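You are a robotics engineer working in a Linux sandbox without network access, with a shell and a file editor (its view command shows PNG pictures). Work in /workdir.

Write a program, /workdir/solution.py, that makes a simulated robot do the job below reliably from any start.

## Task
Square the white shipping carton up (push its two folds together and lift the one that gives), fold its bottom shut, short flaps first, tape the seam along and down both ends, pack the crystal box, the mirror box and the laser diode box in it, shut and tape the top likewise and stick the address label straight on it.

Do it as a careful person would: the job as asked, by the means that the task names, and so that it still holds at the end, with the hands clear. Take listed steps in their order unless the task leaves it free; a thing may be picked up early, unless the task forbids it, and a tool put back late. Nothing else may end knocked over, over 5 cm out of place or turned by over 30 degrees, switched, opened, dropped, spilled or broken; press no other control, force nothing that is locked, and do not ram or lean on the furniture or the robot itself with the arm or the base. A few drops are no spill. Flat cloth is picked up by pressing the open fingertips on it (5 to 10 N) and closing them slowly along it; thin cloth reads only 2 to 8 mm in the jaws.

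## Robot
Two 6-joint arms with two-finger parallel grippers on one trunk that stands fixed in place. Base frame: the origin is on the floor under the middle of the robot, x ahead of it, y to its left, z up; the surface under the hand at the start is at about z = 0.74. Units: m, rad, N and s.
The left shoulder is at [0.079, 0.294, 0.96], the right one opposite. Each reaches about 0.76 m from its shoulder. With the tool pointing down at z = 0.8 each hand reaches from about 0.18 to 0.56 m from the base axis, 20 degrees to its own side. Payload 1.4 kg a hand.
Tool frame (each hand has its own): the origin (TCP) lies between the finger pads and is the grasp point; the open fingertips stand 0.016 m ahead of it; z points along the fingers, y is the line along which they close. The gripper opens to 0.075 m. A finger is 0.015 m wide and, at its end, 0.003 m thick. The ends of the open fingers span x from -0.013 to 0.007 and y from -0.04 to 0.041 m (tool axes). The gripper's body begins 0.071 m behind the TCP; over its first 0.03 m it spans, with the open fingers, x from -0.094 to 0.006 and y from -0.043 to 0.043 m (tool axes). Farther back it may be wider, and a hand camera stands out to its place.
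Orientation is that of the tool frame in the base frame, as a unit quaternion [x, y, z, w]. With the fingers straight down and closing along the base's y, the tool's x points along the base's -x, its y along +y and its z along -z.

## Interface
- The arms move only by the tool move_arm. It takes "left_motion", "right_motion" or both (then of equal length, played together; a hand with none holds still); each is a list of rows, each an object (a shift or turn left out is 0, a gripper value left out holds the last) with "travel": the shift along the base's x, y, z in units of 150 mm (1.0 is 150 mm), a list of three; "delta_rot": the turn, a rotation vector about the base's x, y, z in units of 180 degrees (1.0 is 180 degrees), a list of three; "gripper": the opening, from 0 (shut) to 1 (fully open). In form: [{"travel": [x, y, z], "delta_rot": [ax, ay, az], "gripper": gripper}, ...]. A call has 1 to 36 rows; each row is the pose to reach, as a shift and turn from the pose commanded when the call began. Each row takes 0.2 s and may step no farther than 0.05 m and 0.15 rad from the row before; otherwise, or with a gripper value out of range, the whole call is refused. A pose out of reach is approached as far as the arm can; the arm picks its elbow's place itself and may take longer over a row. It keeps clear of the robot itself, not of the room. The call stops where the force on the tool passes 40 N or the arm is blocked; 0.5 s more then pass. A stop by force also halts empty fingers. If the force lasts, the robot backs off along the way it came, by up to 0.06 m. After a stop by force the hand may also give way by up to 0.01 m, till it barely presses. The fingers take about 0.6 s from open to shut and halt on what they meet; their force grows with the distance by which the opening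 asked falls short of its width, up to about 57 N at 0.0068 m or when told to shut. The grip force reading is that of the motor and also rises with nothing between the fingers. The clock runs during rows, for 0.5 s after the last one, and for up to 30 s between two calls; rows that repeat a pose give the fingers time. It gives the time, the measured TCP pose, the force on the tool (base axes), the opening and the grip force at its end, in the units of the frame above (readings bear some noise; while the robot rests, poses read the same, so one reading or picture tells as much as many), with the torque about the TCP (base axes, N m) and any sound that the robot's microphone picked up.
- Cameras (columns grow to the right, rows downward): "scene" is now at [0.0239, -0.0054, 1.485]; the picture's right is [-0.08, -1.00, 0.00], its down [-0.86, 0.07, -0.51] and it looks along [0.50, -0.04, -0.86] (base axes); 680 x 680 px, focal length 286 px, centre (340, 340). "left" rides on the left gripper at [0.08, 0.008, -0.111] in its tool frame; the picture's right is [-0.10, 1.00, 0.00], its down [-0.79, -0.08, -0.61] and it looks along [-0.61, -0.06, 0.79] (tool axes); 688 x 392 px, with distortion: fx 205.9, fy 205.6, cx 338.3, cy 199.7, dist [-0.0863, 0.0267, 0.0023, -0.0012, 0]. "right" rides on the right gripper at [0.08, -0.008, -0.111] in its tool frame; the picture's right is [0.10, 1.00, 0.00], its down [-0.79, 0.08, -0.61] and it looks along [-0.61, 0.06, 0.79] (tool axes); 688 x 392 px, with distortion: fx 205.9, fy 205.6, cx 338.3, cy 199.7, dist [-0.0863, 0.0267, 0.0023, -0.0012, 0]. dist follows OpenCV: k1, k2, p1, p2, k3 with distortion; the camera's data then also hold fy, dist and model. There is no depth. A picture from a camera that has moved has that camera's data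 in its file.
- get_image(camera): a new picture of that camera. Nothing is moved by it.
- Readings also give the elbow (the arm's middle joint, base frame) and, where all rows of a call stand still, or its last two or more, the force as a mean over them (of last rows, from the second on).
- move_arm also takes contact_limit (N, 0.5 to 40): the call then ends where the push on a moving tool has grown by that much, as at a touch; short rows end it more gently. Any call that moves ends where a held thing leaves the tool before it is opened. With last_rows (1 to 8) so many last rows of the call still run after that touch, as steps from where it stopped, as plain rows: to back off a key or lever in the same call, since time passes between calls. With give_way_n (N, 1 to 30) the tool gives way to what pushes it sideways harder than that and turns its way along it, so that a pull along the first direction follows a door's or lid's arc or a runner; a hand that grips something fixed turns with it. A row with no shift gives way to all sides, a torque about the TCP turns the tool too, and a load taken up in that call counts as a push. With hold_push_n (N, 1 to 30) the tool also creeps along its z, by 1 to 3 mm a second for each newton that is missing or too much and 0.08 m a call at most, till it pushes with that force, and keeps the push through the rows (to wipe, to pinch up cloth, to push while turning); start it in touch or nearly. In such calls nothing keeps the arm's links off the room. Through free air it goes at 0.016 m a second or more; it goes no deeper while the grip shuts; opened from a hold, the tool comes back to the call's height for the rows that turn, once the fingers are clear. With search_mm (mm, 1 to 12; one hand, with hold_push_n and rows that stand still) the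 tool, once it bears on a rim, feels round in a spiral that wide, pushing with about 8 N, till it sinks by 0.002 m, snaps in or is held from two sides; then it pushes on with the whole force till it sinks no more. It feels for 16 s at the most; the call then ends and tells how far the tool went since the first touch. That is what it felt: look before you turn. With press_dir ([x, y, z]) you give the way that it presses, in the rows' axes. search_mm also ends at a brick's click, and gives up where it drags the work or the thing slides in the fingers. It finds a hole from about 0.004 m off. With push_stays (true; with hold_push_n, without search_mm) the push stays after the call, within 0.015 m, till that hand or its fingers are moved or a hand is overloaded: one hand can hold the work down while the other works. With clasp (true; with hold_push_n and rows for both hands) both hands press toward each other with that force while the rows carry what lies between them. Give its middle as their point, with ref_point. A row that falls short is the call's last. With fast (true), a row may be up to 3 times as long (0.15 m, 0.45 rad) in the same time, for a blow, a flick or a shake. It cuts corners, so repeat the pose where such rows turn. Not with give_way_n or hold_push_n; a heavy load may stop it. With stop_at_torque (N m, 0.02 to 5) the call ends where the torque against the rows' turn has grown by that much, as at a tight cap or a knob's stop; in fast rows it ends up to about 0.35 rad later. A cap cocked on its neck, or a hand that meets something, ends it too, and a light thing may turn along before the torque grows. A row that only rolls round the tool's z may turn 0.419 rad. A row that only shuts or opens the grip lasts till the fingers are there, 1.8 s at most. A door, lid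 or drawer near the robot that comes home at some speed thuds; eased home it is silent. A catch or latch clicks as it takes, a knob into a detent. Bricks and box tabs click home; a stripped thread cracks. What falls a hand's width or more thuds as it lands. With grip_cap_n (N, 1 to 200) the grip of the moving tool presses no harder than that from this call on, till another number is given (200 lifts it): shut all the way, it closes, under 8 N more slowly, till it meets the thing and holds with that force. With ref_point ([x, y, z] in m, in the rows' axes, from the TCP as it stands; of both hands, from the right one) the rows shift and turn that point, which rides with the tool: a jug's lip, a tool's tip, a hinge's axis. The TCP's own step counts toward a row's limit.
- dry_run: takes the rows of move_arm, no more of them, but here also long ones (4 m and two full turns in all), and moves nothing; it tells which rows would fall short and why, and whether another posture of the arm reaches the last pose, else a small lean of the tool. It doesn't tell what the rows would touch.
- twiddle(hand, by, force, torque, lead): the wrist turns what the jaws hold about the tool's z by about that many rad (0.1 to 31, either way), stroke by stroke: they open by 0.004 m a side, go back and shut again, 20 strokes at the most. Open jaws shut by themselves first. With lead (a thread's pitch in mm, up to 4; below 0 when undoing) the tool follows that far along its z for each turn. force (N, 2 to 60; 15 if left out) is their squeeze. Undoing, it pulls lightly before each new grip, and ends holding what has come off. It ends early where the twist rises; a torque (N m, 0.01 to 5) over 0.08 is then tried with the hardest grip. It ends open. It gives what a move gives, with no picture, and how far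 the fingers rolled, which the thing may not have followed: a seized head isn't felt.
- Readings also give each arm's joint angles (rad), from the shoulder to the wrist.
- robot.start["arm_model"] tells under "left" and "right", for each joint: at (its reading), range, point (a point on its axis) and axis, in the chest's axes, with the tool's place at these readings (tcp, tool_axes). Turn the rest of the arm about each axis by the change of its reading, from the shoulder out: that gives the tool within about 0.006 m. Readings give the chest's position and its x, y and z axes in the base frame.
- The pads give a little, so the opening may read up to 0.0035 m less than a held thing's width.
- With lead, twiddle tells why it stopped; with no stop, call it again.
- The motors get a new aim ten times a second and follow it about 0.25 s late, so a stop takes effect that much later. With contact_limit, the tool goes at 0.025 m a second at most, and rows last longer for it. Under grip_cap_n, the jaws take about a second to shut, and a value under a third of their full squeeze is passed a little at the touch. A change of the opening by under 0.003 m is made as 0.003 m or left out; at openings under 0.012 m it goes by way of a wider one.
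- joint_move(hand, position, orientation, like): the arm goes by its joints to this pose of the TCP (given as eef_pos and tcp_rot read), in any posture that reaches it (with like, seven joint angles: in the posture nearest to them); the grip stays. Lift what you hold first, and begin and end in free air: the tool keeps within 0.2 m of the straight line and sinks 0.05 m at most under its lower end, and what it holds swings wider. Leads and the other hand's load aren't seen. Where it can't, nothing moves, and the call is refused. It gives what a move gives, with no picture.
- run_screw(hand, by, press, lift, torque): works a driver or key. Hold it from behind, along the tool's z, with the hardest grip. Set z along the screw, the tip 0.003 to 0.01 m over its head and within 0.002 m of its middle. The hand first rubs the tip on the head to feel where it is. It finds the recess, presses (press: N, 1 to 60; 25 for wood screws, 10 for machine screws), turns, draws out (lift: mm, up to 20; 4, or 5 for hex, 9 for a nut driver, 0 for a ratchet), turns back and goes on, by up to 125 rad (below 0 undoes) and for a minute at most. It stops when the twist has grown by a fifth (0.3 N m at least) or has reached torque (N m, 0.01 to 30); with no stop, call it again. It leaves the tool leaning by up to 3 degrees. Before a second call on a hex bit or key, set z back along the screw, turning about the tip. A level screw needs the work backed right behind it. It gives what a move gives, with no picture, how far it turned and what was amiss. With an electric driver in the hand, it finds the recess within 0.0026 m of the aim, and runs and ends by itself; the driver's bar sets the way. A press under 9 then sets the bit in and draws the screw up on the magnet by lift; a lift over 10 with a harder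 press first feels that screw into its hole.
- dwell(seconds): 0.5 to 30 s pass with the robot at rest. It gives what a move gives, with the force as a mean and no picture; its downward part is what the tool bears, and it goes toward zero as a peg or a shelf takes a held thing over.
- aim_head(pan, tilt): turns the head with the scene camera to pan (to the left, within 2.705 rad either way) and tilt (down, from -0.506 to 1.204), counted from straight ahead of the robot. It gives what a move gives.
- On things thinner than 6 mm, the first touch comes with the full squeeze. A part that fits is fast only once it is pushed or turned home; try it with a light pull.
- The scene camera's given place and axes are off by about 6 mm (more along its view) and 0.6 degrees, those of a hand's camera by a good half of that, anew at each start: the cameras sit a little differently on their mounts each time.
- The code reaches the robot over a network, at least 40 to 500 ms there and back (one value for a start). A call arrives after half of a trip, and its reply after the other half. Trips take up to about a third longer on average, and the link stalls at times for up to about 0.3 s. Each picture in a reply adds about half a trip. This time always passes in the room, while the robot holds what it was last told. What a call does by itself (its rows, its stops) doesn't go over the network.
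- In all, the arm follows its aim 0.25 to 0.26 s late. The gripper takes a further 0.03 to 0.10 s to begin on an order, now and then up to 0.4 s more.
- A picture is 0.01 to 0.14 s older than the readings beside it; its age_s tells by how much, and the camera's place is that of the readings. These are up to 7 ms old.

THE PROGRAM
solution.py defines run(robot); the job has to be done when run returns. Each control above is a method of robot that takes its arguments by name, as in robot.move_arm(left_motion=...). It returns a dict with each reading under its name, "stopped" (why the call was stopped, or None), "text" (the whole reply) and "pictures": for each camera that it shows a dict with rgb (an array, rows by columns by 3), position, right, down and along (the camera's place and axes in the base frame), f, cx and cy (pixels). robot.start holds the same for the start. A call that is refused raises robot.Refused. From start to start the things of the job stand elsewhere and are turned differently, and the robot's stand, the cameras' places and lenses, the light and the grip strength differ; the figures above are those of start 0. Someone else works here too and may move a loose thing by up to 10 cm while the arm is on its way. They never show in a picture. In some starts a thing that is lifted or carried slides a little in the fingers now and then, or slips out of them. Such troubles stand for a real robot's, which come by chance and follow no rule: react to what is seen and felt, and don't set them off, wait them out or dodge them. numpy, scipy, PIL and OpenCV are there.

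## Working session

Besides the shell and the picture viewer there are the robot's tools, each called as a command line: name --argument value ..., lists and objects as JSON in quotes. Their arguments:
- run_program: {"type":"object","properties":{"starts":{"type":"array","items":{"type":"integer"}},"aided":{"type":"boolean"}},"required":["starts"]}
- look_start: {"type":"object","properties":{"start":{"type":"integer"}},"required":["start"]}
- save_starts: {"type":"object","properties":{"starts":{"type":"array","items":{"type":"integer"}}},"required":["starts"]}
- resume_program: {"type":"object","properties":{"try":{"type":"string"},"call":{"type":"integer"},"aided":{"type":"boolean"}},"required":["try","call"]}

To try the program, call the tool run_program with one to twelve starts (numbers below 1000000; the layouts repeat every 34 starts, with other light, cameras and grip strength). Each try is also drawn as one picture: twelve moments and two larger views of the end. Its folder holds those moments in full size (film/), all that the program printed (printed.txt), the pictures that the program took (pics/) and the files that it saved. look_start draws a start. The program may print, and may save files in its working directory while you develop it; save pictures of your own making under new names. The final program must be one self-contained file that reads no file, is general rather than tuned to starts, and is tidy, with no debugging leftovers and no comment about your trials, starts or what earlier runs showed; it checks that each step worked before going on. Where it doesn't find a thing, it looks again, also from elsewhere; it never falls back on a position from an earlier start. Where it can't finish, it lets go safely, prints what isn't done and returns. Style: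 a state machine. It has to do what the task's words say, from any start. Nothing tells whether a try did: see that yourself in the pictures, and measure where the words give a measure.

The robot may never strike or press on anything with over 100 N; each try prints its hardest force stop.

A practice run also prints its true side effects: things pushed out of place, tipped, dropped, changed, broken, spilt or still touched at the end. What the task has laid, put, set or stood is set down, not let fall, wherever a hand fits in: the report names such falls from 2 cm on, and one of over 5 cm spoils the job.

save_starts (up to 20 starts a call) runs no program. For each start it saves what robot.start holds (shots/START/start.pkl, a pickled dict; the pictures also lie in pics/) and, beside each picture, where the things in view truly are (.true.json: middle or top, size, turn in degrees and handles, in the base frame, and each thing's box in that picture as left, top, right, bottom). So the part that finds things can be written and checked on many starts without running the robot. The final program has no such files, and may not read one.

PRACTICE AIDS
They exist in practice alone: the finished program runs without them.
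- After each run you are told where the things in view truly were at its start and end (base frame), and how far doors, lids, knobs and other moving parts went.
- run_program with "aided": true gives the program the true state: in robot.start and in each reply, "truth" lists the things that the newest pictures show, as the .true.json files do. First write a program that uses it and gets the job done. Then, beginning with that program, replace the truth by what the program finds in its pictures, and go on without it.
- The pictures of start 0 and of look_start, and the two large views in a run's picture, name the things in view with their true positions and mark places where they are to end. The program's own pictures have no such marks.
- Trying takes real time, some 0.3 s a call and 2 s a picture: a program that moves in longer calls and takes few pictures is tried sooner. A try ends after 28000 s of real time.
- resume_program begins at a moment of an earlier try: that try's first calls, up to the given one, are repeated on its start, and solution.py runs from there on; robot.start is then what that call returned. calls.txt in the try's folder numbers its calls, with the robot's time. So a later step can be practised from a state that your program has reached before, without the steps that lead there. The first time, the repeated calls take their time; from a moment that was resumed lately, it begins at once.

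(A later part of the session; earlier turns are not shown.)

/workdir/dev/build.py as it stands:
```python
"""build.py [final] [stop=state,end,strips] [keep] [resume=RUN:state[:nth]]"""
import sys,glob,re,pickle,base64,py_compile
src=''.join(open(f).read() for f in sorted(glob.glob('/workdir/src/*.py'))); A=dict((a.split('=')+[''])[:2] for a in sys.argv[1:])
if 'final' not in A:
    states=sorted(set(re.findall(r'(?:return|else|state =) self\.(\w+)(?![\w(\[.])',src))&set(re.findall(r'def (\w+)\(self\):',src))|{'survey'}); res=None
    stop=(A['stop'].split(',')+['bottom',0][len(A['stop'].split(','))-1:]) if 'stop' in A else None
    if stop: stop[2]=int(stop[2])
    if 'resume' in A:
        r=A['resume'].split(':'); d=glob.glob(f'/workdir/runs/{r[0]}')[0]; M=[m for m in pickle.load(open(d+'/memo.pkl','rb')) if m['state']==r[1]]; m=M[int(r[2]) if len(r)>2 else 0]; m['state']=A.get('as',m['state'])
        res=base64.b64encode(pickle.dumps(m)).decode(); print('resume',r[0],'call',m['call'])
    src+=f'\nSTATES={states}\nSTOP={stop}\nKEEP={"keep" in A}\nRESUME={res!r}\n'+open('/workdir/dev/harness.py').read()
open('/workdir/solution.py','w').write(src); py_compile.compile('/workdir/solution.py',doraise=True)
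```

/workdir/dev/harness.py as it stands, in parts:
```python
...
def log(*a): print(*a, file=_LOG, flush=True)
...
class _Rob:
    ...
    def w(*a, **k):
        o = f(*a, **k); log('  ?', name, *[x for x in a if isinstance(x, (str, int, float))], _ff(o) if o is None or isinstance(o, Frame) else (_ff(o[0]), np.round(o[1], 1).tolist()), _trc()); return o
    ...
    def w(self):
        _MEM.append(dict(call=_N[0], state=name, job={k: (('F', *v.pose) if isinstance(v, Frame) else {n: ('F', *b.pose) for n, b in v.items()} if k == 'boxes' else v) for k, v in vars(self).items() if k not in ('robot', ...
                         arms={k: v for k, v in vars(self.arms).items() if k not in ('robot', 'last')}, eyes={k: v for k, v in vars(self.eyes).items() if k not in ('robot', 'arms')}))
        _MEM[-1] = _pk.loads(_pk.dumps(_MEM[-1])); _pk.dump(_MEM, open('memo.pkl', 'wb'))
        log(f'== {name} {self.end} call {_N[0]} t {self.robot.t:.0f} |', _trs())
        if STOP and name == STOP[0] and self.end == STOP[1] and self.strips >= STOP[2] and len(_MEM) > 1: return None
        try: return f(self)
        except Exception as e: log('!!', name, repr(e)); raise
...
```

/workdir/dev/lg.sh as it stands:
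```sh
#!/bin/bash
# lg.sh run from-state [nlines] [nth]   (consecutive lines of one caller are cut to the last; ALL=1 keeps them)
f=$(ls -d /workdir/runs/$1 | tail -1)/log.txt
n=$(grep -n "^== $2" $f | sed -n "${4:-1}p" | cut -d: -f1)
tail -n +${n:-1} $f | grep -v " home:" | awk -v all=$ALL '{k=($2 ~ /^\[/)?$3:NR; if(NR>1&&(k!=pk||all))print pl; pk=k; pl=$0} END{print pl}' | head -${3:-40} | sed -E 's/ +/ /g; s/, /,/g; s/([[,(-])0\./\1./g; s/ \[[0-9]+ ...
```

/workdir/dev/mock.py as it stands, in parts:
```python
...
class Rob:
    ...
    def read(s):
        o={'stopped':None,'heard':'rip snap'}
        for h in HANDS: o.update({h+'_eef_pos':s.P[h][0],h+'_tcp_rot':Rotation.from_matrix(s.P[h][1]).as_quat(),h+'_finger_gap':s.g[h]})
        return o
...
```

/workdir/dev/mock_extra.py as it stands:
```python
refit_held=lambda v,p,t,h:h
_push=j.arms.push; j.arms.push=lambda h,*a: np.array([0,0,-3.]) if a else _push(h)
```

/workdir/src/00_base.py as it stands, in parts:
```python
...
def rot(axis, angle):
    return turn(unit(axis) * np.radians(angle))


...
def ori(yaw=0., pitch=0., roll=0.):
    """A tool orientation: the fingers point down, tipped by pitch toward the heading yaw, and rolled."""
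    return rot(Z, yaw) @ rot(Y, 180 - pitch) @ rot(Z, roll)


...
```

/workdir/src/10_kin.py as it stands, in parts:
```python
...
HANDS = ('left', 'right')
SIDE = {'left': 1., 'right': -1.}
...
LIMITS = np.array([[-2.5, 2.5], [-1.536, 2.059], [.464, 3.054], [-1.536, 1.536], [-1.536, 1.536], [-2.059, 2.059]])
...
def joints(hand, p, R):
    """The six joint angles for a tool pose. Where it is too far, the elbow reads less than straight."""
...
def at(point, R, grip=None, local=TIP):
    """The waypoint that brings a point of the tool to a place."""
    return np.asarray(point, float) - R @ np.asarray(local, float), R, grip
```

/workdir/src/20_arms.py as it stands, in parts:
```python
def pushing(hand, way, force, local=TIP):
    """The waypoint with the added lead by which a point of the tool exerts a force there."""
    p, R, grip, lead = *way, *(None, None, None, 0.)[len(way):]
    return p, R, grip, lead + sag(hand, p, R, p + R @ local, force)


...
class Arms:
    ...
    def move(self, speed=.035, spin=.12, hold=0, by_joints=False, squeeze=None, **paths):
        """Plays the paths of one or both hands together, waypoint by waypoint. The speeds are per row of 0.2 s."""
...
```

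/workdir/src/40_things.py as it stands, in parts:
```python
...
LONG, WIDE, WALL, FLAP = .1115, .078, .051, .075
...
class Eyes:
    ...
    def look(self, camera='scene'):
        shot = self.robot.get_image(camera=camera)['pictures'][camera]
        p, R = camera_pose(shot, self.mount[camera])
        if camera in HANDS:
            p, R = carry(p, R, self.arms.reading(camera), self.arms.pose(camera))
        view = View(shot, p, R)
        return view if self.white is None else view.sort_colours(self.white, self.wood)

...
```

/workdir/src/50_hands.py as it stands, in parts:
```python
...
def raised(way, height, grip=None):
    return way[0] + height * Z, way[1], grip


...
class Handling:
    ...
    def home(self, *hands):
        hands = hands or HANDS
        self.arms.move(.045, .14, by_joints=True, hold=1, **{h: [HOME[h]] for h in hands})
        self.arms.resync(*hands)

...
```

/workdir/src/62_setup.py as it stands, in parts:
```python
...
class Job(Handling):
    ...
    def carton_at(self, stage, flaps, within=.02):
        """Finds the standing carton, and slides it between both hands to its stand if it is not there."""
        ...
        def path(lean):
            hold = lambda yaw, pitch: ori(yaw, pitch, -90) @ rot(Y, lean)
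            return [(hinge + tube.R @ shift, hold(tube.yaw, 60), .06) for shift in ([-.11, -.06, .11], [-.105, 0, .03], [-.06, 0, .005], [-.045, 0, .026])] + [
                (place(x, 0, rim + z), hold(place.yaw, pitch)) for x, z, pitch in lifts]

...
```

resume_program --try "083_start20" --call 289 --aided true

```text
start 20: the program ran to its end; ended at 702 s after 51 calls; force stops 0; side effects: none; picture: runs/087_start20/film.png
truly, at the start (base frame, m): white shipping carton middle [0.41, -0.111, 0.742], turned -88.0 degrees; crystal box middle [0.315, 0.209, 0.757], turned 171.0 degrees; white shipping carton inside top [0.365, -0.113, 0.818], turned -88.0 degrees; mirror box middle [0.371, 0.118, 0.757], turned -10.0 degrees; laser diode box middle [0.462, 0.199, 0.755], turned 42.0 degrees; address label middle [0.578, 0.125, 0.815], turned -105.0 degrees; white shipping carton front bottom flap middle [0.321, -0.114, 0.742], turned to 0.0 degrees (shut 90.0, open 0.0); white shipping carton left bottom flap middle [0.324, -0.079, 0.748], turned to 0.0 degrees (shut 90.0, open 0.0); white shipping carton back bottom flap middle [0.326, -0.264, 0.751], turned to 0.0 degrees (shut 90.0, open 0.0); white shipping carton left wall middle [0.409, -0.076, 0.748], turned to 2.0 degrees (shut 90.0, open 0.0); white shipping carton back wall middle [0.415, -0.261, 0.751], turned to 178.0 degrees (shut 90.0, open 0.0); white shipping carton left top flap middle [0.493, -0.073, 0.748], turned to 0.0 degrees (shut 90.0, open 0.0); white shipping carton front top flap middle [0.498, -0.108, 0.742], turned to 0.0 degrees (shut 90.0, open 0.0); white shipping carton back top flap middle [0.503, -0.258, 0.751], turned to 0.0 degrees (shut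 90.0, open 0.0); label feeder middle [0.604, 0.119, 0.777], turned -105.0 degrees
truly, at the end (base frame, m): white shipping carton middle [0.548, -0.093, 0.866], turned 92.0 degrees; crystal box middle [0.315, 0.209, 0.757], turned 171.0 degrees; white shipping carton inside top [0.472, -0.095, 0.911], turned 92.0 degrees; mirror box middle [0.371, 0.118, 0.757], turned -10.0 degrees; laser diode box middle [0.462, 0.199, 0.755], turned 42.0 degrees; address label middle [0.578, 0.125, 0.815], turned -105.0 degrees; red tape gun middle [0.373, -0.553, 0.769], turned -112.0 degrees; white shipping carton right wall middle [0.468, 0.016, 0.866], turned to 90.3 degrees (shut 90.0, open 0.0); white shipping carton left wall middle [0.475, -0.208, 0.866], turned to 90.3 degrees (shut 90.0, open 0.0); white shipping carton left bottom flap middle [0.474, -0.17, 0.913], turned to 89.8 degrees (shut 90.0, open 0.0); white shipping carton right bottom flap middle [0.47, -0.022, 0.913], turned to 89.8 degrees (shut 90.0, open 0.0); white shipping carton right top flap middle [0.468, 0.016, 0.782], turned to -0.0 degrees (shut 90.0, open 0.0); white shipping carton left top flap middle [0.475, -0.207, 0.782], turned to 1.1 degrees (shut 90.0, open 0.0); white shipping carton back wall middle [0.395, -0.099, 0.866], turned to 89.7 degrees (shut 90.0, open 0.0); white shipping carton back bottom flap middle [0.433, -0.098, 0.917], turned to 90.1 degrees (shut 90.0, open 0.0)
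truly, parts that move: white shipping carton front bottom flap turns from 90 (shut) to 0 (open) degrees: 0 at the start, 0 to 90.1 on the way, 90 at the end; white shipping carton left bottom flap turns from 90 (shut) to 0 (open) degrees: 0 at the start, 0 to 90 on the way, 89.8 at the end; white shipping carton back bottom flap turns from 90 (shut) to 0 (open) degrees: 0 at the start, 0 to 90.3 on the way, 90.1 at the end; white shipping carton left wall turns from 90 (shut) to 0 (open) degrees: 2 at the start, 2 to 90.3 on the way, 90.3 at the end; white shipping carton back wall turns from 90 (shut) to 0 (open) degrees: 178 at the start, 89.7 to 178 on the way, 89.7 at the end; white shipping carton left top flap turns from 90 (shut) to 0 (open) degrees: 0 at the start, 0 to 1.2 on the way, 1.1 at the end; white shipping carton front top flap turns from 90 (shut) to 0 (open) degrees: 0 at the start, 0 to 0 on the way, 0 at the end; white shipping carton back top flap turns from 90 (shut) to 0 (open) degrees: 0 at the start, -8.4 to 0.3 on the way, -2.3 at the end
Done.
```

```bash
cd /workdir; ALL=1 dev/lg.sh '087*' trial 60 | sed 's/ w90 bab=90 leb=90 rib=90 frb=90//'
```

```text
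== trial bottom call 289 t 582 | 
 ? find_carton 0.175 shut ('(.415,-.101,-2.9)',90.3) T(.416,-.102,177.0)
-- variant A
 291 :1439 l e[1,1,2] F[1,-1,-1] g50 m19 r e[0,-1,-1] F[0,1,0] g50 m6 | C[.492,-.106,.866] y87 t90
 292 :1440 l e[-1,2,0] F[2,-2,-1] g50 m7 r e[1,0,0] F[-1,-1,1] g50 m3 | C[.492,-.106,.866] y87 t90
 293 :1442 l e[-4,-4,4] F[3,-7,-2] g50 m8 r e[-4,3,1] F[3,7,-1] g50 m3 | C[.492,-.105,.866] y86 t90
 294 :1442 l e[-3,-4,1] F[1,-5,0] g50 m13 r e[-5,3,-3] F[3,6,-1] g50 m3 | C[.491,-.106,.877] y86 t89 rz0.878
 295 :1442 l e[-3,-3,1] F[1,-5,0] g50 m17 r e[-6,4,-4] F[3,6,-1] g50 m4 | C[.49,-.106,.889] y86 t89 rz0.89
 296 :1442 l e[-3,-3,1] F[1,-6,-1] g50 m18 r e[-7,4,-4] F[4,7,-1] g50 m5 | C[.489,-.105,.901] y86 t89 rz0.902
 297 :1442 l e[-3,-3,2] F[1,-6,-1] g50 m13 r e[-5,4,-2] F[2,5,0] g50 m3 | C[.492,-.105,.878] y86 t89 rz0.879
 298 :1442 l e[-4,-3,-1] F[1,-5,0] g50 m19 r e[-5,4,-2] F[2,6,-1] g50 m7 | C[.494,-.1,.868] y88 t84 rz0.879
 299 :1442 l e[-4,-3,-1] F[0,-5,0] g50 r e[-3,4,0] F[1,5,0] g50 m12 | C[.494,-.103,.866] y87 t90
 300 :1442 l e[-4,-3,0] F[0,-5,0] g50 r e[-1,4,2] F[0,4,0] g50 | C[.495,-.102,.866] y87 t90
 301 :1442 l e[1,-4,12] F[1,-6,-1] g50 m13 r e[4,3,13] F[0,5,-2] g50 m3 | C[.503,-.102,.866] y88 t90
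 302 :1442 l e[4,-4,26] a6 F[3,-8,-3] g49 m8 r e[9,2,24] a7 F[1,5,-3] g50 m3 | C[.508,-.103,.866] y88 t90 bat=-5
 303 :1443 l e[-2,0,-2] F[1,-1,0] g50 m19 r e[-1,2,-3] F[-2,-2,2] g50 m6 | C[.506,-.103,.866] y88 t90
 ? find_carton 0.175 shut ('(.429,-.100,-1.9)',90.0) T(.430,-.100,178.0)
-- variant A2
 306 :1439 l e[2,1,3] F[1,-1,-1] g50 r e[0,-1,-2] F[0,0,0] g50 m6 | C[.506,-.103,.866] y88 t90
 307 :1440 l e[-2,1,0] F[2,-2,-1] g50 m9 r e[1,0,2] F[0,0,0] g50 m7 | C[.506,-.103,.866] y88 t90
 308 :1442 l e[-4,-3,3] F[3,-7,-2] g50 m9 r e[-3,4,1] F[2,6,-1] g50 m7 | C[.507,-.102,.866] y87 t90
 309 :1442 l e[-3,-3,0] F[1,-5,0] g50 m14 r e[-5,4,-2] F[2,6,0] g50 m7 | C[.506,-.103,.878] y86 t90
 310 :1442 l e[-4,-3,-2] F[1,-5,0] g50 r e[-5,4,-2] F[2,6,-1] g50 m11 | C[.509,-.098,.868] y89 t84 rz0.879
 311 :1442 l e[-5,-3,-1] F[1,-5,0] g50 r e[-3,4,1] F[2,6,-1] g50 m15 | C[.507,-.101,.866] y87 t90
 312 :1442 l e[-4,-3,0] F[0,-5,0] g50 r e[-2,4,1] F[0,4,0] g50 | C[.508,-.099,.866] y88 t90
 313 :1442 l e[-1,-4,11] F[2,-7,-2] g50 m14 r e[4,3,13] F[0,5,-2] g50 m7 | C[.514,-.099,.866] y89 t90
 314 :1442 l e[3,-5,26] a6 F[4,-9,-4] g49 m9 r e[9,1,23] a7 F[1,6,-3] g50 m7 | C[.52,-.101,.866] y89 t90 bat=-4
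 315 :1443 l e[-2,0,-2] F[1,-1,-1] g50 r e[0,1,-4] F[-2,-2,2] g50 m6 | C[.517,-.101,.866] y89 t90
 ? find_carton 0.175 shut ('(.440,-.099,-1.0)',90.0) T(.441,-.100,179.0)
-- variant A3
 318 :1439 l e[1,1,2] F[1,-1,-1] g50 r e[0,0,0] F[0,0,0] g50 m-11 | C[.517,-.101,.866] y89 t90
 319 :1440 l e[-1,1,1] F[2,-2,-1] g50 m5 r e[1,-1,1] F[0,0,0] g50 m13 | C[.517,-.101,.866] y89 t90
 320 :1442 l e[-6,-5,5] F[3,-11,-1] g50 m5 r e[-5,3,1] F[2,10,-1] g50 m15 | C[.517,-.101,.867] y88 t90 rz0.868
 321 :1442 l e[-5,-5,3] F[1,-10,-1] g50 m9 r e[-4,3,0] F[2,10,0] g50 m15 | C[.517,-.101,.882] y88 t90
 322 :1442 l e[-6,-4,4] F[3,-12,-2] g50 m19 r e[-6,4,-1] F[2,10,-1] g50 m14 | C[.515,-.101,.88] y88 t86 rz0.886
 323 :1442 l e[-5,-4,4] F[2,-11,-2] g50 r e[-6,4,-2] F[2,10,0] g50 m12 | C[.513,-.101,.878] y88 t81 rz0.891
 324 :1442 l e[-9,-5,1] F[2,-10,-1] g50 r e[-1,4,7] F[1,10,-1] g50 m11 | C[.516,-.093,.866] y91 t90
 325 :1442 l e[-2,-7,29] a7 F[4,-13,-3] g49 m9 r e[11,1,36] a11 F[1,11,-6] g49 m15 | C[.537,-.093,.866] y93 t90 bat=-8
 326 :1442 l e[1,-7,43] a10 F[6,-15,-5] g49 m5 r e[13,1,40] a12 F[1,11,-7] g49 m15 | C[.54,-.095,.866] y92 t90 bat=-8
 327 :1443 l e[-3,0,-2] F[1,0,0] g50 r e[-1,2,-2] F[-1,-1,1] g50 m-11 | C[.537,-.095,.866] y91 t90
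 ? find_carton 0.175 shut ('(.458,-.096,1.4)',89.8) T(.461,-.096,181.0)
-- variant B
 330 :1439 l e[1,1,2] F[1,-1,-1] g50 r e[1,-2,0] F[0,0,0] g50 m8 | C[.537,-.095,.866] y91 t90
 331 :1440 l e[0,1,1] F[2,-2,-1] g50 m16 r e[2,-2,2] F[0,1,0] g50 | C[.537,-.095,.866] y91 t90
 332 :1442 l e[-4,-4,5] F[3,-7,-2] g50 m16 r e[-2,2,2] F[1,6,-1] g50 | C[.538,-.095,.866] y91 t90
 333 :1442 l e[-4,-4,0] F[1,-5,0] g50 r e[-4,2,-4] F[1,5,0] g50 | C[.537,-.095,.876] y90 t89 rz0.877
 334 :1442 l e[-5,-3,0] F[3,-6,-1] g50 r e[-5,3,-3] F[1,5,0] g50 | C[.538,-.091,.869] y92 t85 rz0.879
 335 :1442 l e[-3,-3,1] F[1,-6,-1] g50 r e[-3,3,-1] F[0,5,0] g50 | C[.537,-.094,.867] y90 t90
 336 :1442 l e[-3,-3,0] F[0,-5,0] g50 r e[-2,4,-1] F[-1,4,1] g50 m19 | C[.537,-.093,.866] y91 t90
 337 :1442 l e[1,-5,15] F[2,-7,-2] g50 r e[4,2,10] F[0,5,-1] g50 | C[.545,-.093,.866] y92 t90
 338 :1442 l e[4,-5,29] a6 F[4,-8,-4] g50 m16 r e[9,1,22] a6 F[0,5,-3] g50 | C[.55,-.094,.866] y92 t90
 339 :1443 l e[-1,0,-3] F[-1,0,1] g50 r e[-1,1,-4] F[-1,-1,1] g50 m8 | C[.548,-.093,.866] y92 t90
END C[.548,-.093,.866] y92 t90 {'left': [-.1,1.5,-.3,-.2,2.5,4.5,1.3,-8.4,6.9],'right': [-.2,-.8,1.2,.4,-.2,-1.1,8.2,.7,-2.1]}
```

```bash
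cd /workdir; cat dev/mock.py | head -50; cat > dev/k1.py <<'EOF'
import sys; sys.path.insert(0,'/workdir')
exec(open('/workdir/src/00_base.py').read()+open('/workdir/src/10_kin.py').read())
LONG=.1115
def way(hand,mid,roll,slant,tilt,spin,x=0,z=0):
    s=SIDE[hand]; R=rot(Y,roll)
    return at(mid+R@[x,s*LONG,z],R@rot(Y,-slant)@ori(-90*s,tilt,spin),.05)
def marg(hand,w):
    q=joints(hand,*w[:2]); m=np.minimum(q-LIMITS[:,0],LIMITS[:,1]-q); return np.degrees(m.min()),m.argmin()
for hand in HANDS:
  for spin in (0,180,90,-90):
    best=[]
    for tilt in (25,35,45,52,60,70,80):
      row=[]
      for slant in (35,45,55,65,75,85):
        ms=[marg(hand,way(hand,np.array([.415,-.09,.74+h]),r,slant,tilt,spin,-.02)) for r,h in ((0,.126),(30,.168),(60,.152),(90,.076))]
        m=min(ms); row.append(f'{m[0]:4.0f}/{m[1]}')
      print(hand,spin,tilt,' '.join(row))
EOF
python3 dev/k1.py
```

```text
"""kinematic check of states: mock.py state[,state..] [end] [dx dy dyaw]"""
import glob,sys
exec(''.join(open(f).read() for f in sorted(glob.glob('/workdir/src/[0-9]*.py'))))
def hand_points(g):
    P=[]
    for z in np.linspace(.016,-.071,9):
        t=np.interp(-z,[-.016,.02,.055,.071],[.003,.0095,.027,.027]); f=np.interp(-z,[-.016,.02,.071],[-.01,-.042,-.094])
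        P+=[[x,s*(g/2+y),z] for x in np.linspace(f,.006,5) for s in (1,-1) for y in (0,t)]
    P+=[[x,y,z] for x in np.linspace(-.094,.006,6) for y in np.linspace(-.043,.043,5) for z in (-.071,-.1)]
    P+=[[-.044+.043*cos(a),.043*sin(a),z] for a in range(0,360,30) for z in np.arange(-.2,-.1,.02)]
    P+=[[x,y,z] for x in np.linspace(0,.095,6) for y in (-.02,.02) for z in (-.1,-.13)]
    return np.array(P)
def arm_points(h,p,R,g):
    q=joints(h,p,R); A=turn(q[0]*Z); fore=q[1]+q[2]-ELBOW_SET; el=shoulder(h)+A@[.02+UPPER_ARM*np.sin(q[1]),0,UPPER_ARM*np.cos(q[1])]; w=el+A@[FOREARM*np.sin(fore),0,FOREARM*np.cos(fore)]; c=p-R@WRIST_TO_TCP
    B=[a+t*(b-a)+.035*d for a,b in ((el,w),(w,c)) for t in np.linspace(0,1,6) for d in np.r_[np.eye(3),-np.eye(3)]]
    if h=='right' and g==0 and HELD[0]: B=np.r_[B,p+(j.held[0]+GP@j.held[1].T)@R.T]
    return np.r_[p+hand_points(g)@R.T,B]
HELD=[0]; GP=np.r_[disc(.13,.029,.0525,(.005,.053)),disc(.2345,-.0325,.0125,(.005,.053)),block((-.058,.07),.011,(.013,.041))]
log=lambda *a:None
_tg,_lg=Job.take_gun,Job.let_go
def tg(s,*a): HELD[0]=0; o=_tg(s,*a); HELD[0]=1; return o
def lg(s,*a): HELD[0]=0; _lg(s,*a)
Job.take_gun,Job.let_go=tg,lg
def dist(P,f,c):
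    L=f.local(P); d=np.maximum(c.min(0)-L,L-c.max(0)); return np.where(d.max(1)>0,np.linalg.norm(np.maximum(d,0),axis=1),d.max(1))
class Rob:
    Refused=KeyError
    def __init__(s):
        s.P={h:HOME[h] for h in HANDS}; s.g={h:OPEN for h in HANDS}; s.start=s.read(); s.rows=[]
    def read(s):
        o={'stopped':None,'heard':'rip snap'}
        for h in HANDS: o.update({h+'_eef_pos':s.P[h][0],h+'_tcp_rot':Rotation.from_matrix(s.P[h][1]).as_quat(),h+'_finger_gap':s.g[h]})
        return o
    def dwell(s,**k): return s.read()
    def move_arm(s,**k):
        P0=dict(s.P)
        for i in range(max(len(k.get(h+'_motion',[])) for h in HANDS)):
            for h in HANDS:
                if h+'_motion' in k:
                    r=k[h+'_motion'][i]; s.P[h]=(P0[h][0]+.15*np.array(r['travel']),turn(np.pi*np.array(r['delta_rot']))@P0[h][1]); s.g[h]=r.get('gripper',s.g[h]/OPEN)*OPEN
            s.rows.append((dict(s.P),dict(s.g)))
        return s.read()
A=sys.argv; R_=Rob(); j=Job(R_); j.end=A[2] if len(A)>2 else 'bottom'; d=[float(v) for v in A[3:6]] or [0,0,0]
here=Frame(j.spot.p[0]+d[0],j.spot.p[1]+d[1],d[2]); j.carton=here; j.label=Frame(.45,.225,1); j.gun=j.gun_home=Frame(.4,-.46,-110)
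j.boxes={n:Frame(.3+.1*i,.3,0) for i,n in enumerate(BOXES)}
import os
if os.environ.get('SET'): exec(os.environ['SET'])
if not os.environ.get('LEAD'): sag_=sag; pushing=lambda h,w,*a:w
SOL={}; OUT=[]; JN={}
def tube(): SOL['c']=(here,lying_parts(j.end=='top')[0].corners); return here,88.
left 0 25  -45/2  -29/2  -12/2    4/3   12/3  -10/3
left 0 35  -32/2  -16/3   -4/3   18/3    3/3  -17/3
left 0 45  -21/3  -11/3   13/3   16/3   -4/3  -22/3
left 0 52  -16/3    5/3   22/2   11/3   -7/3  -23/3
left 0 60    2/3   19/4   22/2    6/3   -9/3  -24/3
left 0 70    9/4   12/4   15/3    2/3  -11/3  -22/3
left 0 80    6/4    8/4    6/3   -3/3  -11/3  -18/3
left 180 25  -30/3  -20/3    0/5    0/5   -1/3  -21/3
left 180 35  -24/3   -4/3    2/5    2/5   -4/3  -21/3
left 180 45   -7/3    2/5    2/5    2/5   -4/3  -19/3
left 180 52    1/5    1/5    1/5    1/5   -3/3  -16/3
left 180 60   -3/5   -3/5   -2/5   -2/5   -2/5  -12/3
left 180 70  -17/5  -17/5  -17/5  -16/5  -13/5  -11/5
left 180 80  -48/5  -59/5  -55/5  -47/5  -39/5  -32/5
left 90 25  -44/5  -39/5  -35/5  -42/5  -49/5  -58/5
left 90 35  -43/5  -38/5  -39/5  -45/5  -52/5  -59/5
left 90 45  -41/5  -37/5  -42/5  -47/5  -53/5  -59/5
left 90 52  -38/5  -38/5  -43/5  -48/5  -54/5  -59/5
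left 90 60  -34/5  -38/5  -43/5  -48/5  -54/5  -59/5
left 90 70  -31/5  -37/5  -42/5  -48/5  -54/5  -59/5
left 90 80  -24/5  -31/5  -38/5  -45/5  -52/5  -59/5
left -90 25  -42/2  -29/2  -14/2    0/3   19/3   -4/3
left -90 35  -29/2  -16/2   -6/3   15/3   14/3   -8/3
left -90 45  -19/3  -10/3   11/3   25/2   10/3   -9/3
left -90 52  -15/3    5/3   22/3   24/3    8/3   -8/3
left -90 60    4/3   20/4   22/4   21/3    7/3   -7/3
left -90 70   10/4   12/4   14/4   17/4    7/3   -4/3
left -90 80    6/4    8/4    9/4   11/4    6/3   -1/3
right 0 25  -37/3  -31/3  -12/3    2/2  -22/3  -52/3
right 0 35  -37/3  -30/3   -9/3    1/2  -23/3  -53/3
right 0 45  -38/3  -24/3   -7/3    4/2  -18/3  -46/3
right 0 52  -38/3  -21/3   -7/3    7/3  -11/3  -40/3
right 0 60  -34/3  -20/3   -7/3    5/3    0/3  -30/3
right 0 70  -30/3  -20/3  -11/5   -8/5  -10/5  -10/5
right 0 80  -53/5  -60/5  -47/5  -53/5  -60/5  -47/5
right 180 25  -37/3  -20/3   -5/3    7/2  -13/3  -40/3
right 180 35  -29/3  -15/3   -2/3   11/3   -5/3  -30/3
right 180 45  -23/3  -11/3    0/3   12/3    5/3  -20/3
right 180 52  -19/3   -9/3    2/3   12/3   12/3  -13/3
right 180 60  -16/3   -7/3    2/3   11/3   13/4   -4/3
right 180 70  -13/3   -6/3    1/3    7/4    4/4    3/4
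right 180 80  -12/3   -9/3   -5/3   -1/3   -2/3  -19/3
right 90 25  -34/3  -27/3  -18/3    1/3    3/2  -29/3
right 90 35  -34/3  -27/3  -13/3    3/3    6/2  -24/3
right 90 45  -34/3  -27/3  -10/3    4/3   11/2  -16/3
right 90 52  -34/3  -22/3   -8/3    5/3   16/2  -11/3
right 90 60  -31/3  -19/3   -8/3    3/3   15/3   -3/3
right 90 70  -26/3  -18/3   -9/3   -1/3    5/4    3/4
right 90 80  -25/3  -21/3  -17/3  -12/3  -19/5  -47/5
right -90 25  -60/5  -60/5  -59/5  -59/5  -60/5  -61/5
right -90 35  -61/5  -61/5  -61/5  -61/5  -61/5  -62/5
right -90 45  -59/5  -58/5  -57/5  -56/5  -58/5  -61/5
right -90 52  -57/5  -55/5  -54/5  -52/5  -55/5  -60/5
right -90 60  -54/5  -52/5  -49/5  -47/5  -49/5  -58/5
right -90 70  -49/5  -46/5  -42/5  -38/5  -34/5  -47/5
right -90 80  -42/5  -36/5  -30/5  -23/5  -16/5   -9/5
```

```bash
cd /workdir; cat > src/68_exp.py <<'EOF'

    def trial(self):
        arms = self.arms
        for name, x, z, tilt, slant, spins, grip, force, steps in (
                ('flip both', -.02, -.01, 48, 60, (180, 180), .05, 6, ((0, .016), (5, .02), (10, .026), (20, .036))),
                ('A3 fine', -.03, -.01, 60, 62, (0, 0), .05, 9, ((0, .03), (5, .03), (10, .03), (13, .032), (16, .034), (20, .036))),
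                ('tilt 75', -.02, -.01, 75, 60, (0, 180), .05, 6, ((0, .016), (5, .02), (10, .026), (20, .036)))):
            start = self.carton_at('bottom', 'shut', .015).raised(-WALL + .002)
            log('-- variant', name)

            def c(hand, roll, up, off=0., force=0.):
                s = SIDE[hand]; spin = spins[hand == 'right']
                R = start.R @ rot(Y, roll)
                way = at(start.p + up * Z + R @ [x, s * (LONG + off), z], R @ rot(Y, -slant) @ ori(-90 * s, tilt, spin), grip, [.007 if spin else -.01, 0, .016])
                return pushing(hand, way, -s * force * start.R[:, 1])
            arms.move(by_joints=True, **{h: [c(h, 10, .04, .04)] for h in HANDS})
            arms.move(.015, **{h: [c(h, 0, 0, .006)] for h in HANDS})
            for roll, up in ((0, 0), *steps):
                arms.move(.006, .06, hold=1, **{h: [c(h, roll, up, 0, force)] for h in HANDS})
                log('      lz', _T['white shipping carton left wall']['centre'], [arms.last[h + '_wrist_force'] for h in HANDS])
            self.eyes.look(); self.eyes.look('left')
            if _T['white shipping carton']['tilt'] < 85:
                arms.move(.006, .06, hold=1, **{h: [c(h, 0, up, 0, force) for up in (.016, 0)] for h in HANDS})
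                arms.move(.015, **{h: [c(h, 0, 0, .01), c(h, 10, .04, .04)] for h in HANDS})
            else:
                arms.move(.015, **{h: [c(h, roll, up, .01), c(h, 10, .04, .04)] for h in HANDS})
            self.home()
        return None

    def dummy(self):
        return self.trial
EOF
python3 dev/build.py resume=083_start20:tip_over as=trial
```

```text
resume 083_start20 call 289
```

resume_program --try "083_start20" --call 289 --aided true

```text
start 20: the program ran to its end; ended at 658 s after 39 calls; force stops 0; side effects: none; picture: runs/088_start20/film.png
truly, at the start (base frame, m): white shipping carton middle [0.41, -0.111, 0.742], turned -88.0 degrees; crystal box middle [0.315, 0.209, 0.757], turned 171.0 degrees; white shipping carton inside top [0.365, -0.113, 0.818], turned -88.0 degrees; mirror box middle [0.371, 0.118, 0.757], turned -10.0 degrees; laser diode box middle [0.462, 0.199, 0.755], turned 42.0 degrees; address label middle [0.578, 0.125, 0.815], turned -105.0 degrees; white shipping carton front bottom flap middle [0.321, -0.114, 0.742], turned to 0.0 degrees (shut 90.0, open 0.0); white shipping carton left bottom flap middle [0.324, -0.079, 0.748], turned to 0.0 degrees (shut 90.0, open 0.0); white shipping carton back bottom flap middle [0.326, -0.264, 0.751], turned to 0.0 degrees (shut 90.0, open 0.0); white shipping carton left wall middle [0.409, -0.076, 0.748], turned to 2.0 degrees (shut 90.0, open 0.0); white shipping carton back wall middle [0.415, -0.261, 0.751], turned to 178.0 degrees (shut 90.0, open 0.0); white shipping carton left top flap middle [0.493, -0.073, 0.748], turned to 0.0 degrees (shut 90.0, open 0.0); white shipping carton front top flap middle [0.498, -0.108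, 0.742], turned to 0.0 degrees (shut 90.0, open 0.0); white shipping carton back top flap middle [0.503, -0.258, 0.751], turned to 0.0 degrees (shut 90.0, open 0.0); label feeder middle [0.604, 0.119, 0.777], turned -105.0 degrees
truly, at the end (base frame, m): white shipping carton middle [0.497, -0.096, 0.866], turned 88.0 degrees; crystal box middle [0.315, 0.209, 0.757], turned 171.0 degrees; white shipping carton inside top [0.42, -0.093, 0.911], turned 88.0 degrees; mirror box middle [0.371, 0.118, 0.757], turned -10.0 degrees; laser diode box middle [0.462, 0.199, 0.755], turned 42.0 degrees; address label middle [0.578, 0.125, 0.815], turned -105.0 degrees; red tape gun middle [0.373, -0.553, 0.769], turned -112.0 degrees; white shipping carton left wall middle [0.416, -0.205, 0.866], turned to 90.3 degrees (shut 90.0, open 0.0); white shipping carton right wall middle [0.423, 0.018, 0.866], turned to 90.3 degrees (shut 90.0, open 0.0); white shipping carton left bottom flap middle [0.417, -0.167, 0.913], turned to 89.8 degrees (shut 90.0, open 0.0); white shipping carton right bottom flap middle [0.422, -0.02, 0.913], turned to 89.9 degrees (shut 90.0, open 0.0); white shipping carton left top flap middle [0.416, -0.205, 0.782], turned to 1.2 degrees (shut 90.0, open 0.0); white shipping carton right top flap middle [0.424, 0.018, 0.782], turned to -0.0 degrees (shut 90.0, open 0.0); white shipping carton back bottom flap middle [0.381, -0.093, 0.917], turned to 90.2 degrees (shut 90.0, open 0.0); white shipping carton back wall middle [0.343, -0.092, 0.866], turned to 89.7 degrees (shut 90.0, open 0.0)
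truly, parts that move: white shipping carton front bottom flap turns from 90 (shut) to 0 (open) degrees: 0 at the start, 0 to 90.1 on the way, 90 at the end; white shipping carton left bottom flap turns from 90 (shut) to 0 (open) degrees: 0 at the start, 0 to 90 on the way, 89.8 at the end; white shipping carton back bottom flap turns from 90 (shut) to 0 (open) degrees: 0 at the start, 0 to 90.3 on the way, 90.2 at the end; white shipping carton left wall turns from 90 (shut) to 0 (open) degrees: 2 at the start, 2 to 90.3 on the way, 90.3 at the end; white shipping carton back wall turns from 90 (shut) to 0 (open) degrees: 178 at the start, 89.7 to 178 on the way, 89.7 at the end; white shipping carton left top flap turns from 90 (shut) to 0 (open) degrees: 0 at the start, 0 to 1.2 on the way, 1.2 at the end; white shipping carton front top flap turns from 90 (shut) to 0 (open) degrees: 0 at the start, 0 to 0.9 on the way, 0.9 at the end; white shipping carton back top flap turns from 90 (shut) to 0 (open) degrees: 0 at the start, 0 to 0.6 on the way, 0.6 at the end
Done.
```

```bash
cd /workdir; ALL=1 dev/lg.sh '088*' trial 90 | sed 's/ w90 bab=90 leb=90 rib=90 frb=90//'; ls runs/088*/pics
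```

```text
== trial bottom call 289 t 582 | 
 ? find_carton 0.175 shut ('(.415,-.101,-2.9)',90.3) T(.416,-.102,177.0)
-- variant flip both
 291 :1439 l e[1,1,1] F[0,-1,0] g50 m15 r e[0,-2,1] F[1,2,-1] g50 | C[.492,-.106,.866] y87 t90
 292 :1440 l e[-1,1,1] F[1,-2,-1] g50 m13 r e[1,-1,1] F[0,1,-1] g50 | C[.492,-.106,.866] y87 t90
 293 :1442 l e[-6,-2,3] F[1,-8,-1] g50 m13 r e[-4,1,4] F[2,8,-1] g50 | C[.493,-.106,.867] y86 t90
 lz [.409,-.213,.866] [[-.5,7.7,.5],[-.8,-6.5,.1]]
 294 :1442 l e[-5,-2,2] F[0,-7,0] g50 m13 r e[-3,0,2] F[2,8,-1] g50 | C[.493,-.106,.866] y86 t90
 lz [.409,-.213,.866] [[1.5,7.4,-1.0],[-.7,-6.0,-.2]]
 295 :1442 l e[-5,-1,-1] F[0,-6,0] g50 m11 r e[-4,2,2] F[2,8,-1] g50 | C[.493,-.106,.867] y86 t90
 lz [.409,-.213,.866] [[.8,7.3,-.8],[-1.6,-6.0,-1.8]]
 296 :1442 l e[-4,-1,0] F[0,-6,0] g50 m10 r e[-4,1,3] F[2,8,-1] g50 | C[.493,-.106,.866] y86 t90
 lz [.409,-.213,.866] [[-.4,6.5,-1.6],[-1.1,-6.7,-.8]]
 297 :1442 l e[-4,-2,-1] F[0,-5,1] g50 m7 r e[-3,1,3] F[1,7,-1] g50 | C[.495,-.104,.866] y87 t90
 lz [.413,-.212,.866] [[-.6,6.7,-.3],[-1.6,-7.9,.9]]
 300 :1449 l e[1,-1,2] F[0,1,0] g50 m15 r e[0,1,0] F[-1,-1,0] g50 | C[.495,-.103,.866] y87 t90
 ? find_carton 0.175 shut ('(.418,-.099,-2.9)',90.2) T(.419,-.099,177.0)
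-- variant A3 fine
 303 :1439 l e[1,1,2] F[1,-2,-1] g50 r e[1,0,0] F[-1,0,0] g50 m-10 | C[.495,-.103,.866] y87 t90
 304 :1440 l e[-1,1,1] F[2,-2,-1] g50 m7 r e[1,0,1] F[0,0,0] g50 m12 | C[.495,-.103,.866] y87 t90
 305 :1442 l e[-5,-3,5] F[2,-12,-2] g50 m8 r e[-5,4,2] F[3,11,-1] g50 m11 | C[.495,-.102,.867] y86 t90
 lz [.411,-.21,.866] [[-.4,11.2,-.7],[-1.2,-10.4,-2.2]]
 306 :1442 l e[-3,-3,4] F[1,-10,-1] g50 m17 r e[-8,5,-1] F[4,11,-1] g50 m12 | C[.494,-.104,.894] y85 t90
 lz [.408,-.21,.894] [[2.4,11.2,-2.2],[-1.1,-9.5,-2.2]]
 307 :1442 l e[-5,-3,4] F[2,-12,-2] g50 r e[-7,5,-2] F[2,9,0] g50 m15 | C[.492,-.102,.888] y86 t85 rz0.894
 lz [.408,-.209,.893] [[.0,10.9,-.2],[-.3,-9.5,-2.5]]
 308 :1442 l e[-3,-3,5] F[1,-11,-1] g50 r e[-7,5,0] F[3,11,-1] g50 m15 | C[.492,-.103,.883] y86 t81 rz0.894
 lz [.408,-.209,.896] [[2.0,9.0,-3.2],[-.7,-9.5,-2.6]]
 309 :1442 l e[-5,-3,3] F[1,-11,-1] g50 r e[-4,5,2] F[2,9,-1] g50 m14 | C[.495,-.1,.866] y87 t90
 lz [.412,-.208,.866] [[2.3,8.7,-3.7],[.1,-8.7,-1.5]]
 310 :1442 l e[-6,-4,2] F[1,-10,-1] g50 r e[-1,4,5] F[1,9,-1] g50 m14 | C[.496,-.098,.867] y88 t90 rz0.866
 lz [.416,-.208,.867] [[.8,10.3,-1.0],[.1,-9.3,-.6]]
 311 :1442 l e[-8,-5,1] F[1,-10,-1] g50 r e[0,4,6] F[1,10,-1] g50 m14 | C[.497,-.097,.866] y89 t90
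 lz [.417,-.208,.866] [[-.2,10.3,-.1],[-.2,-10.5,-.9]]
 314 :1449 l e[1,-1,2] F[0,0,0] g50 r e[0,2,-2] F[-2,-2,2] g50 m-10 | C[.497,-.097,.866] y89 t90
 ? find_carton 0.175 shut ('(.420,-.094,-1.4)',90.4) T(.421,-.096,179.0)
-- variant tilt 75
 317 :1439 l e[1,1,0] F[0,-1,0] g50 r e[-1,-2,1] F[1,2,0] g50 m11 | C[.497,-.097,.866] y89 t90
 318 :1440 l e[-1,0,1] F[1,-1,0] g50 m5 r e[-1,0,-3] F[0,0,0] g50 m6 | C[.497,-.097,.866] y89 t90
 319 :1442 l e[-5,-2,4] F[1,-8,-1] g50 m4 r e[-1,0,-2] F[1,7,0] g50 m6 | C[.497,-.095,.867] y89 t90
 lz [.418,-.206,.867] [[1.0,6.3,-1.2],[-.7,-5.1,-.7]]
 320 :1442 l e[-4,-3,2] F[0,-6,0] g50 m8 r e[-1,-1,-4] F[0,7,1] g50 m6 | C[.498,-.095,.881] y89 t90 rz0.882
 lz [.419,-.206,.88] [[.1,5.8,-1.4],[1.6,-5.0,-1.8]]
 321 :1442 l e[-4,-2,2] F[1,-7,0] g50 m15 r e[-2,0,-4] F[1,6,1] g50 m7 | C[.497,-.095,.878] y89 t85 rz0.884
 lz [.418,-.206,.884] [[.6,5.4,-2.6],[.1,-5.4,-2.1]]
 322 :1442 l e[-3,-1,2] F[1,-7,-1] g50 r e[-1,0,-3] F[1,6,0] g50 m8 | C[.496,-.095,.878] y89 t80 rz0.89
 lz [.418,-.205,.891] [[-.2,5.9,1.1],[.6,-7.3,-2.8]]
 323 :1442 l e[-2,-2,3] F[0,-6,0] g50 r e[-2,0,-4] F[0,6,1] g50 m10 | C[.493,-.094,.874] y89 t70 rz0.9
 lz [.418,-.205,.9] [[-.1,6.4,-1.8],[2.9,-7.9,-2.5]]
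 326 :1446 l e[-4,-2,4] F[2,-8,-1] g50 m4 r e[-1,0,0] F[1,6,0] g50 m6 | C[.498,-.095,.868] y89 t90
 327 :1447 l e[-1,-1,-1] F[0,1,0] g50 r e[-1,2,-2] F[0,-1,1] g50 m11 | C[.497,-.096,.866] y88 t90
END C[.497,-.096,.866] y88 t90 {'left': [-.1,1.5,-.3,-.2,2.5,4.5,1.3,-8.4,6.9],'right': [-.2,-.8,1.2,.4,-.2,-1.1,8.2,.7,-2.1]}
344_scene.json
344_scene.png
352_scene.json
352_scene.png
353_left.json
353_left.png
356_scene.json
356_scene.png
366_scene.json
366_scene.png
367_left.json
367_left.png
370_scene.json
370_scene.png
378_scene.json
378_scene.png
379_left.json
379_left.png
```

```bash
cd /workdir; cat > dev/k1.py <<'EOF'
import sys; sys.path.insert(0,'/workdir')
exec(open('/workdir/src/00_base.py').read()+open('/workdir/src/10_kin.py').read())
LONG=.1115
def way(hand,mid,roll,slant,tilt,spin,x=0,z=0,off=0):
    s=SIDE[hand]; R=rot(Y,roll)
    return at(mid+R@[x,s*(LONG+off),z],R@rot(Y,-slant)@ori(-90*s,tilt,spin),.05)
def marg(hand,w):
    q=joints(hand,*w[:2]); m=np.minimum(q-LIMITS[:,0],LIMITS[:,1]-q); return np.degrees(m.min()),m.argmin()
print('tip over')
for cx,cy in ((.415,-.09),(.415,-.06),(.44,-.09),(.44,-.06)):
 for hand,spin in (('left',0),('right',180)):
  for x,z in ((-.02,-.01),(0,0),(.015,-.01)):
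    row=[]
    for slant in (50,55,60,65,70,75):
        ms=[marg(hand,way(hand,np.array([cx,cy,.74+h]),r,slant,72,spin,x,z)) for r,h in ((0,.126),(30,.168),(60,.152),(90,.076))]
        m=min(ms); row.append(f'{m[0]:4.0f}/{m[1]}')
    print(cx,cy,hand,spin,x,z,' '.join(row))
print('slide')
for z in (.153,.081):
 for hand in HANDS:
  for spin in (0,180):
    row=[]
    for slant in (-20,0,20,40,60,80):
        ms=[marg(hand,way(hand,np.array([cx,cy,.74+z]),0,slant,70,spin,0,0,off)) for cx,cy in ((.39,-.06),(.43,-.14),(.38,-.13),(.45,-.05)) for off in (0,.02)]
        m=min(ms); row.append(f'{m[0]:4.0f}/{m[1]}')
    print(z,hand,spin,' '.join(row))
EOF
python3 dev/k1.py
```

```text
tip over
0.415 -0.09 left 0 -0.02 -0.01   12/4   10/3    4/3   -2/3   -8/3  -13/3
0.415 -0.09 left 0 0 0   12/4   14/4   11/3    5/3   -1/3   -6/3
0.415 -0.09 left 0 0.015 -0.01   12/4   14/4   11/3    6/3    0/3   -5/3
0.415 -0.09 right 180 -0.02 -0.01   -1/3    2/3    5/3    6/4    4/4    3/4
0.415 -0.09 right 180 0 0   -1/3    2/3    5/3    6/4    5/4    3/4
0.415 -0.09 right 180 0.015 -0.01    2/3    5/3    7/4    6/4    5/4    4/4
0.415 -0.06 left 0 -0.02 -0.01   12/4   11/3    4/3   -2/3   -9/3  -15/3
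0.415 -0.06 left 0 0 0   12/4   13/4   11/3    5/3   -1/3   -8/3
0.415 -0.06 left 0 0.015 -0.01   12/4   13/4   12/3    6/3   -1/3   -6/3
0.415 -0.06 right 180 -0.02 -0.01    5/3    9/3    8/4    8/4    7/4    6/4
0.415 -0.06 right 180 0 0    5/3    9/3    9/4    8/4    7/4    7/4
0.415 -0.06 right 180 0.015 -0.01    8/3   10/4    9/4    8/4    8/4    7/4
0.44 -0.09 left 0 -0.02 -0.01   12/4   13/4    9/3    4/3   -2/3   -7/3
0.44 -0.09 left 0 0 0   12/4   13/4   15/4   10/3    4/3   -1/3
0.44 -0.09 left 0 0.015 -0.01   12/4   13/4   15/4   10/3    5/3   -0/3
0.44 -0.09 right 180 -0.02 -0.01   -6/3   -3/3    1/3    4/3    5/4    4/4
0.44 -0.09 right 180 0 0   -6/3   -3/3    1/3    4/3    5/4    4/4
0.44 -0.09 right 180 0.015 -0.01   -3/3    0/3    4/3    6/4    5/4    4/4
0.44 -0.06 left 0 -0.02 -0.01   12/4   13/4   10/3    3/3   -3/3   -9/3
0.44 -0.06 left 0 0 0   12/4   13/4   14/4   10/3    4/3   -2/3
0.44 -0.06 left 0 0.015 -0.01   12/4   13/4   14/4   11/3    5/3   -1/3
0.44 -0.06 right 180 -0.02 -0.01    0/3    4/3    8/3    8/4    8/4    7/4
0.44 -0.06 right 180 0 0    0/3    4/3    8/3    9/4    8/4    8/4
0.44 -0.06 right 180 0.015 -0.01    3/3    8/3    9/4    9/4    8/4    8/4
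slide
0.153 left 0   17/4   20/4   23/4   26/2   14/3  -13/3
0.153 left 180  -33/5  -22/5  -12/5   -1/5   11/5   -0/3
0.153 right 0  -23/3  -19/5  -34/5  -52/5  -61/5  -39/5
0.153 right 180  -13/3   -3/3    7/3   13/4    8/4   -3/3
0.081 left 0   17/4   20/4   23/4   17/3   -6/3  -31/3
0.081 left 180  -33/5  -22/5  -12/5   -1/5    2/3  -12/3
0.081 right 0  -13/3  -19/5  -34/5  -52/5  -61/5  -39/5
0.081 right 180   -6/3    5/3   15/3   13/4    8/4    2/4
```

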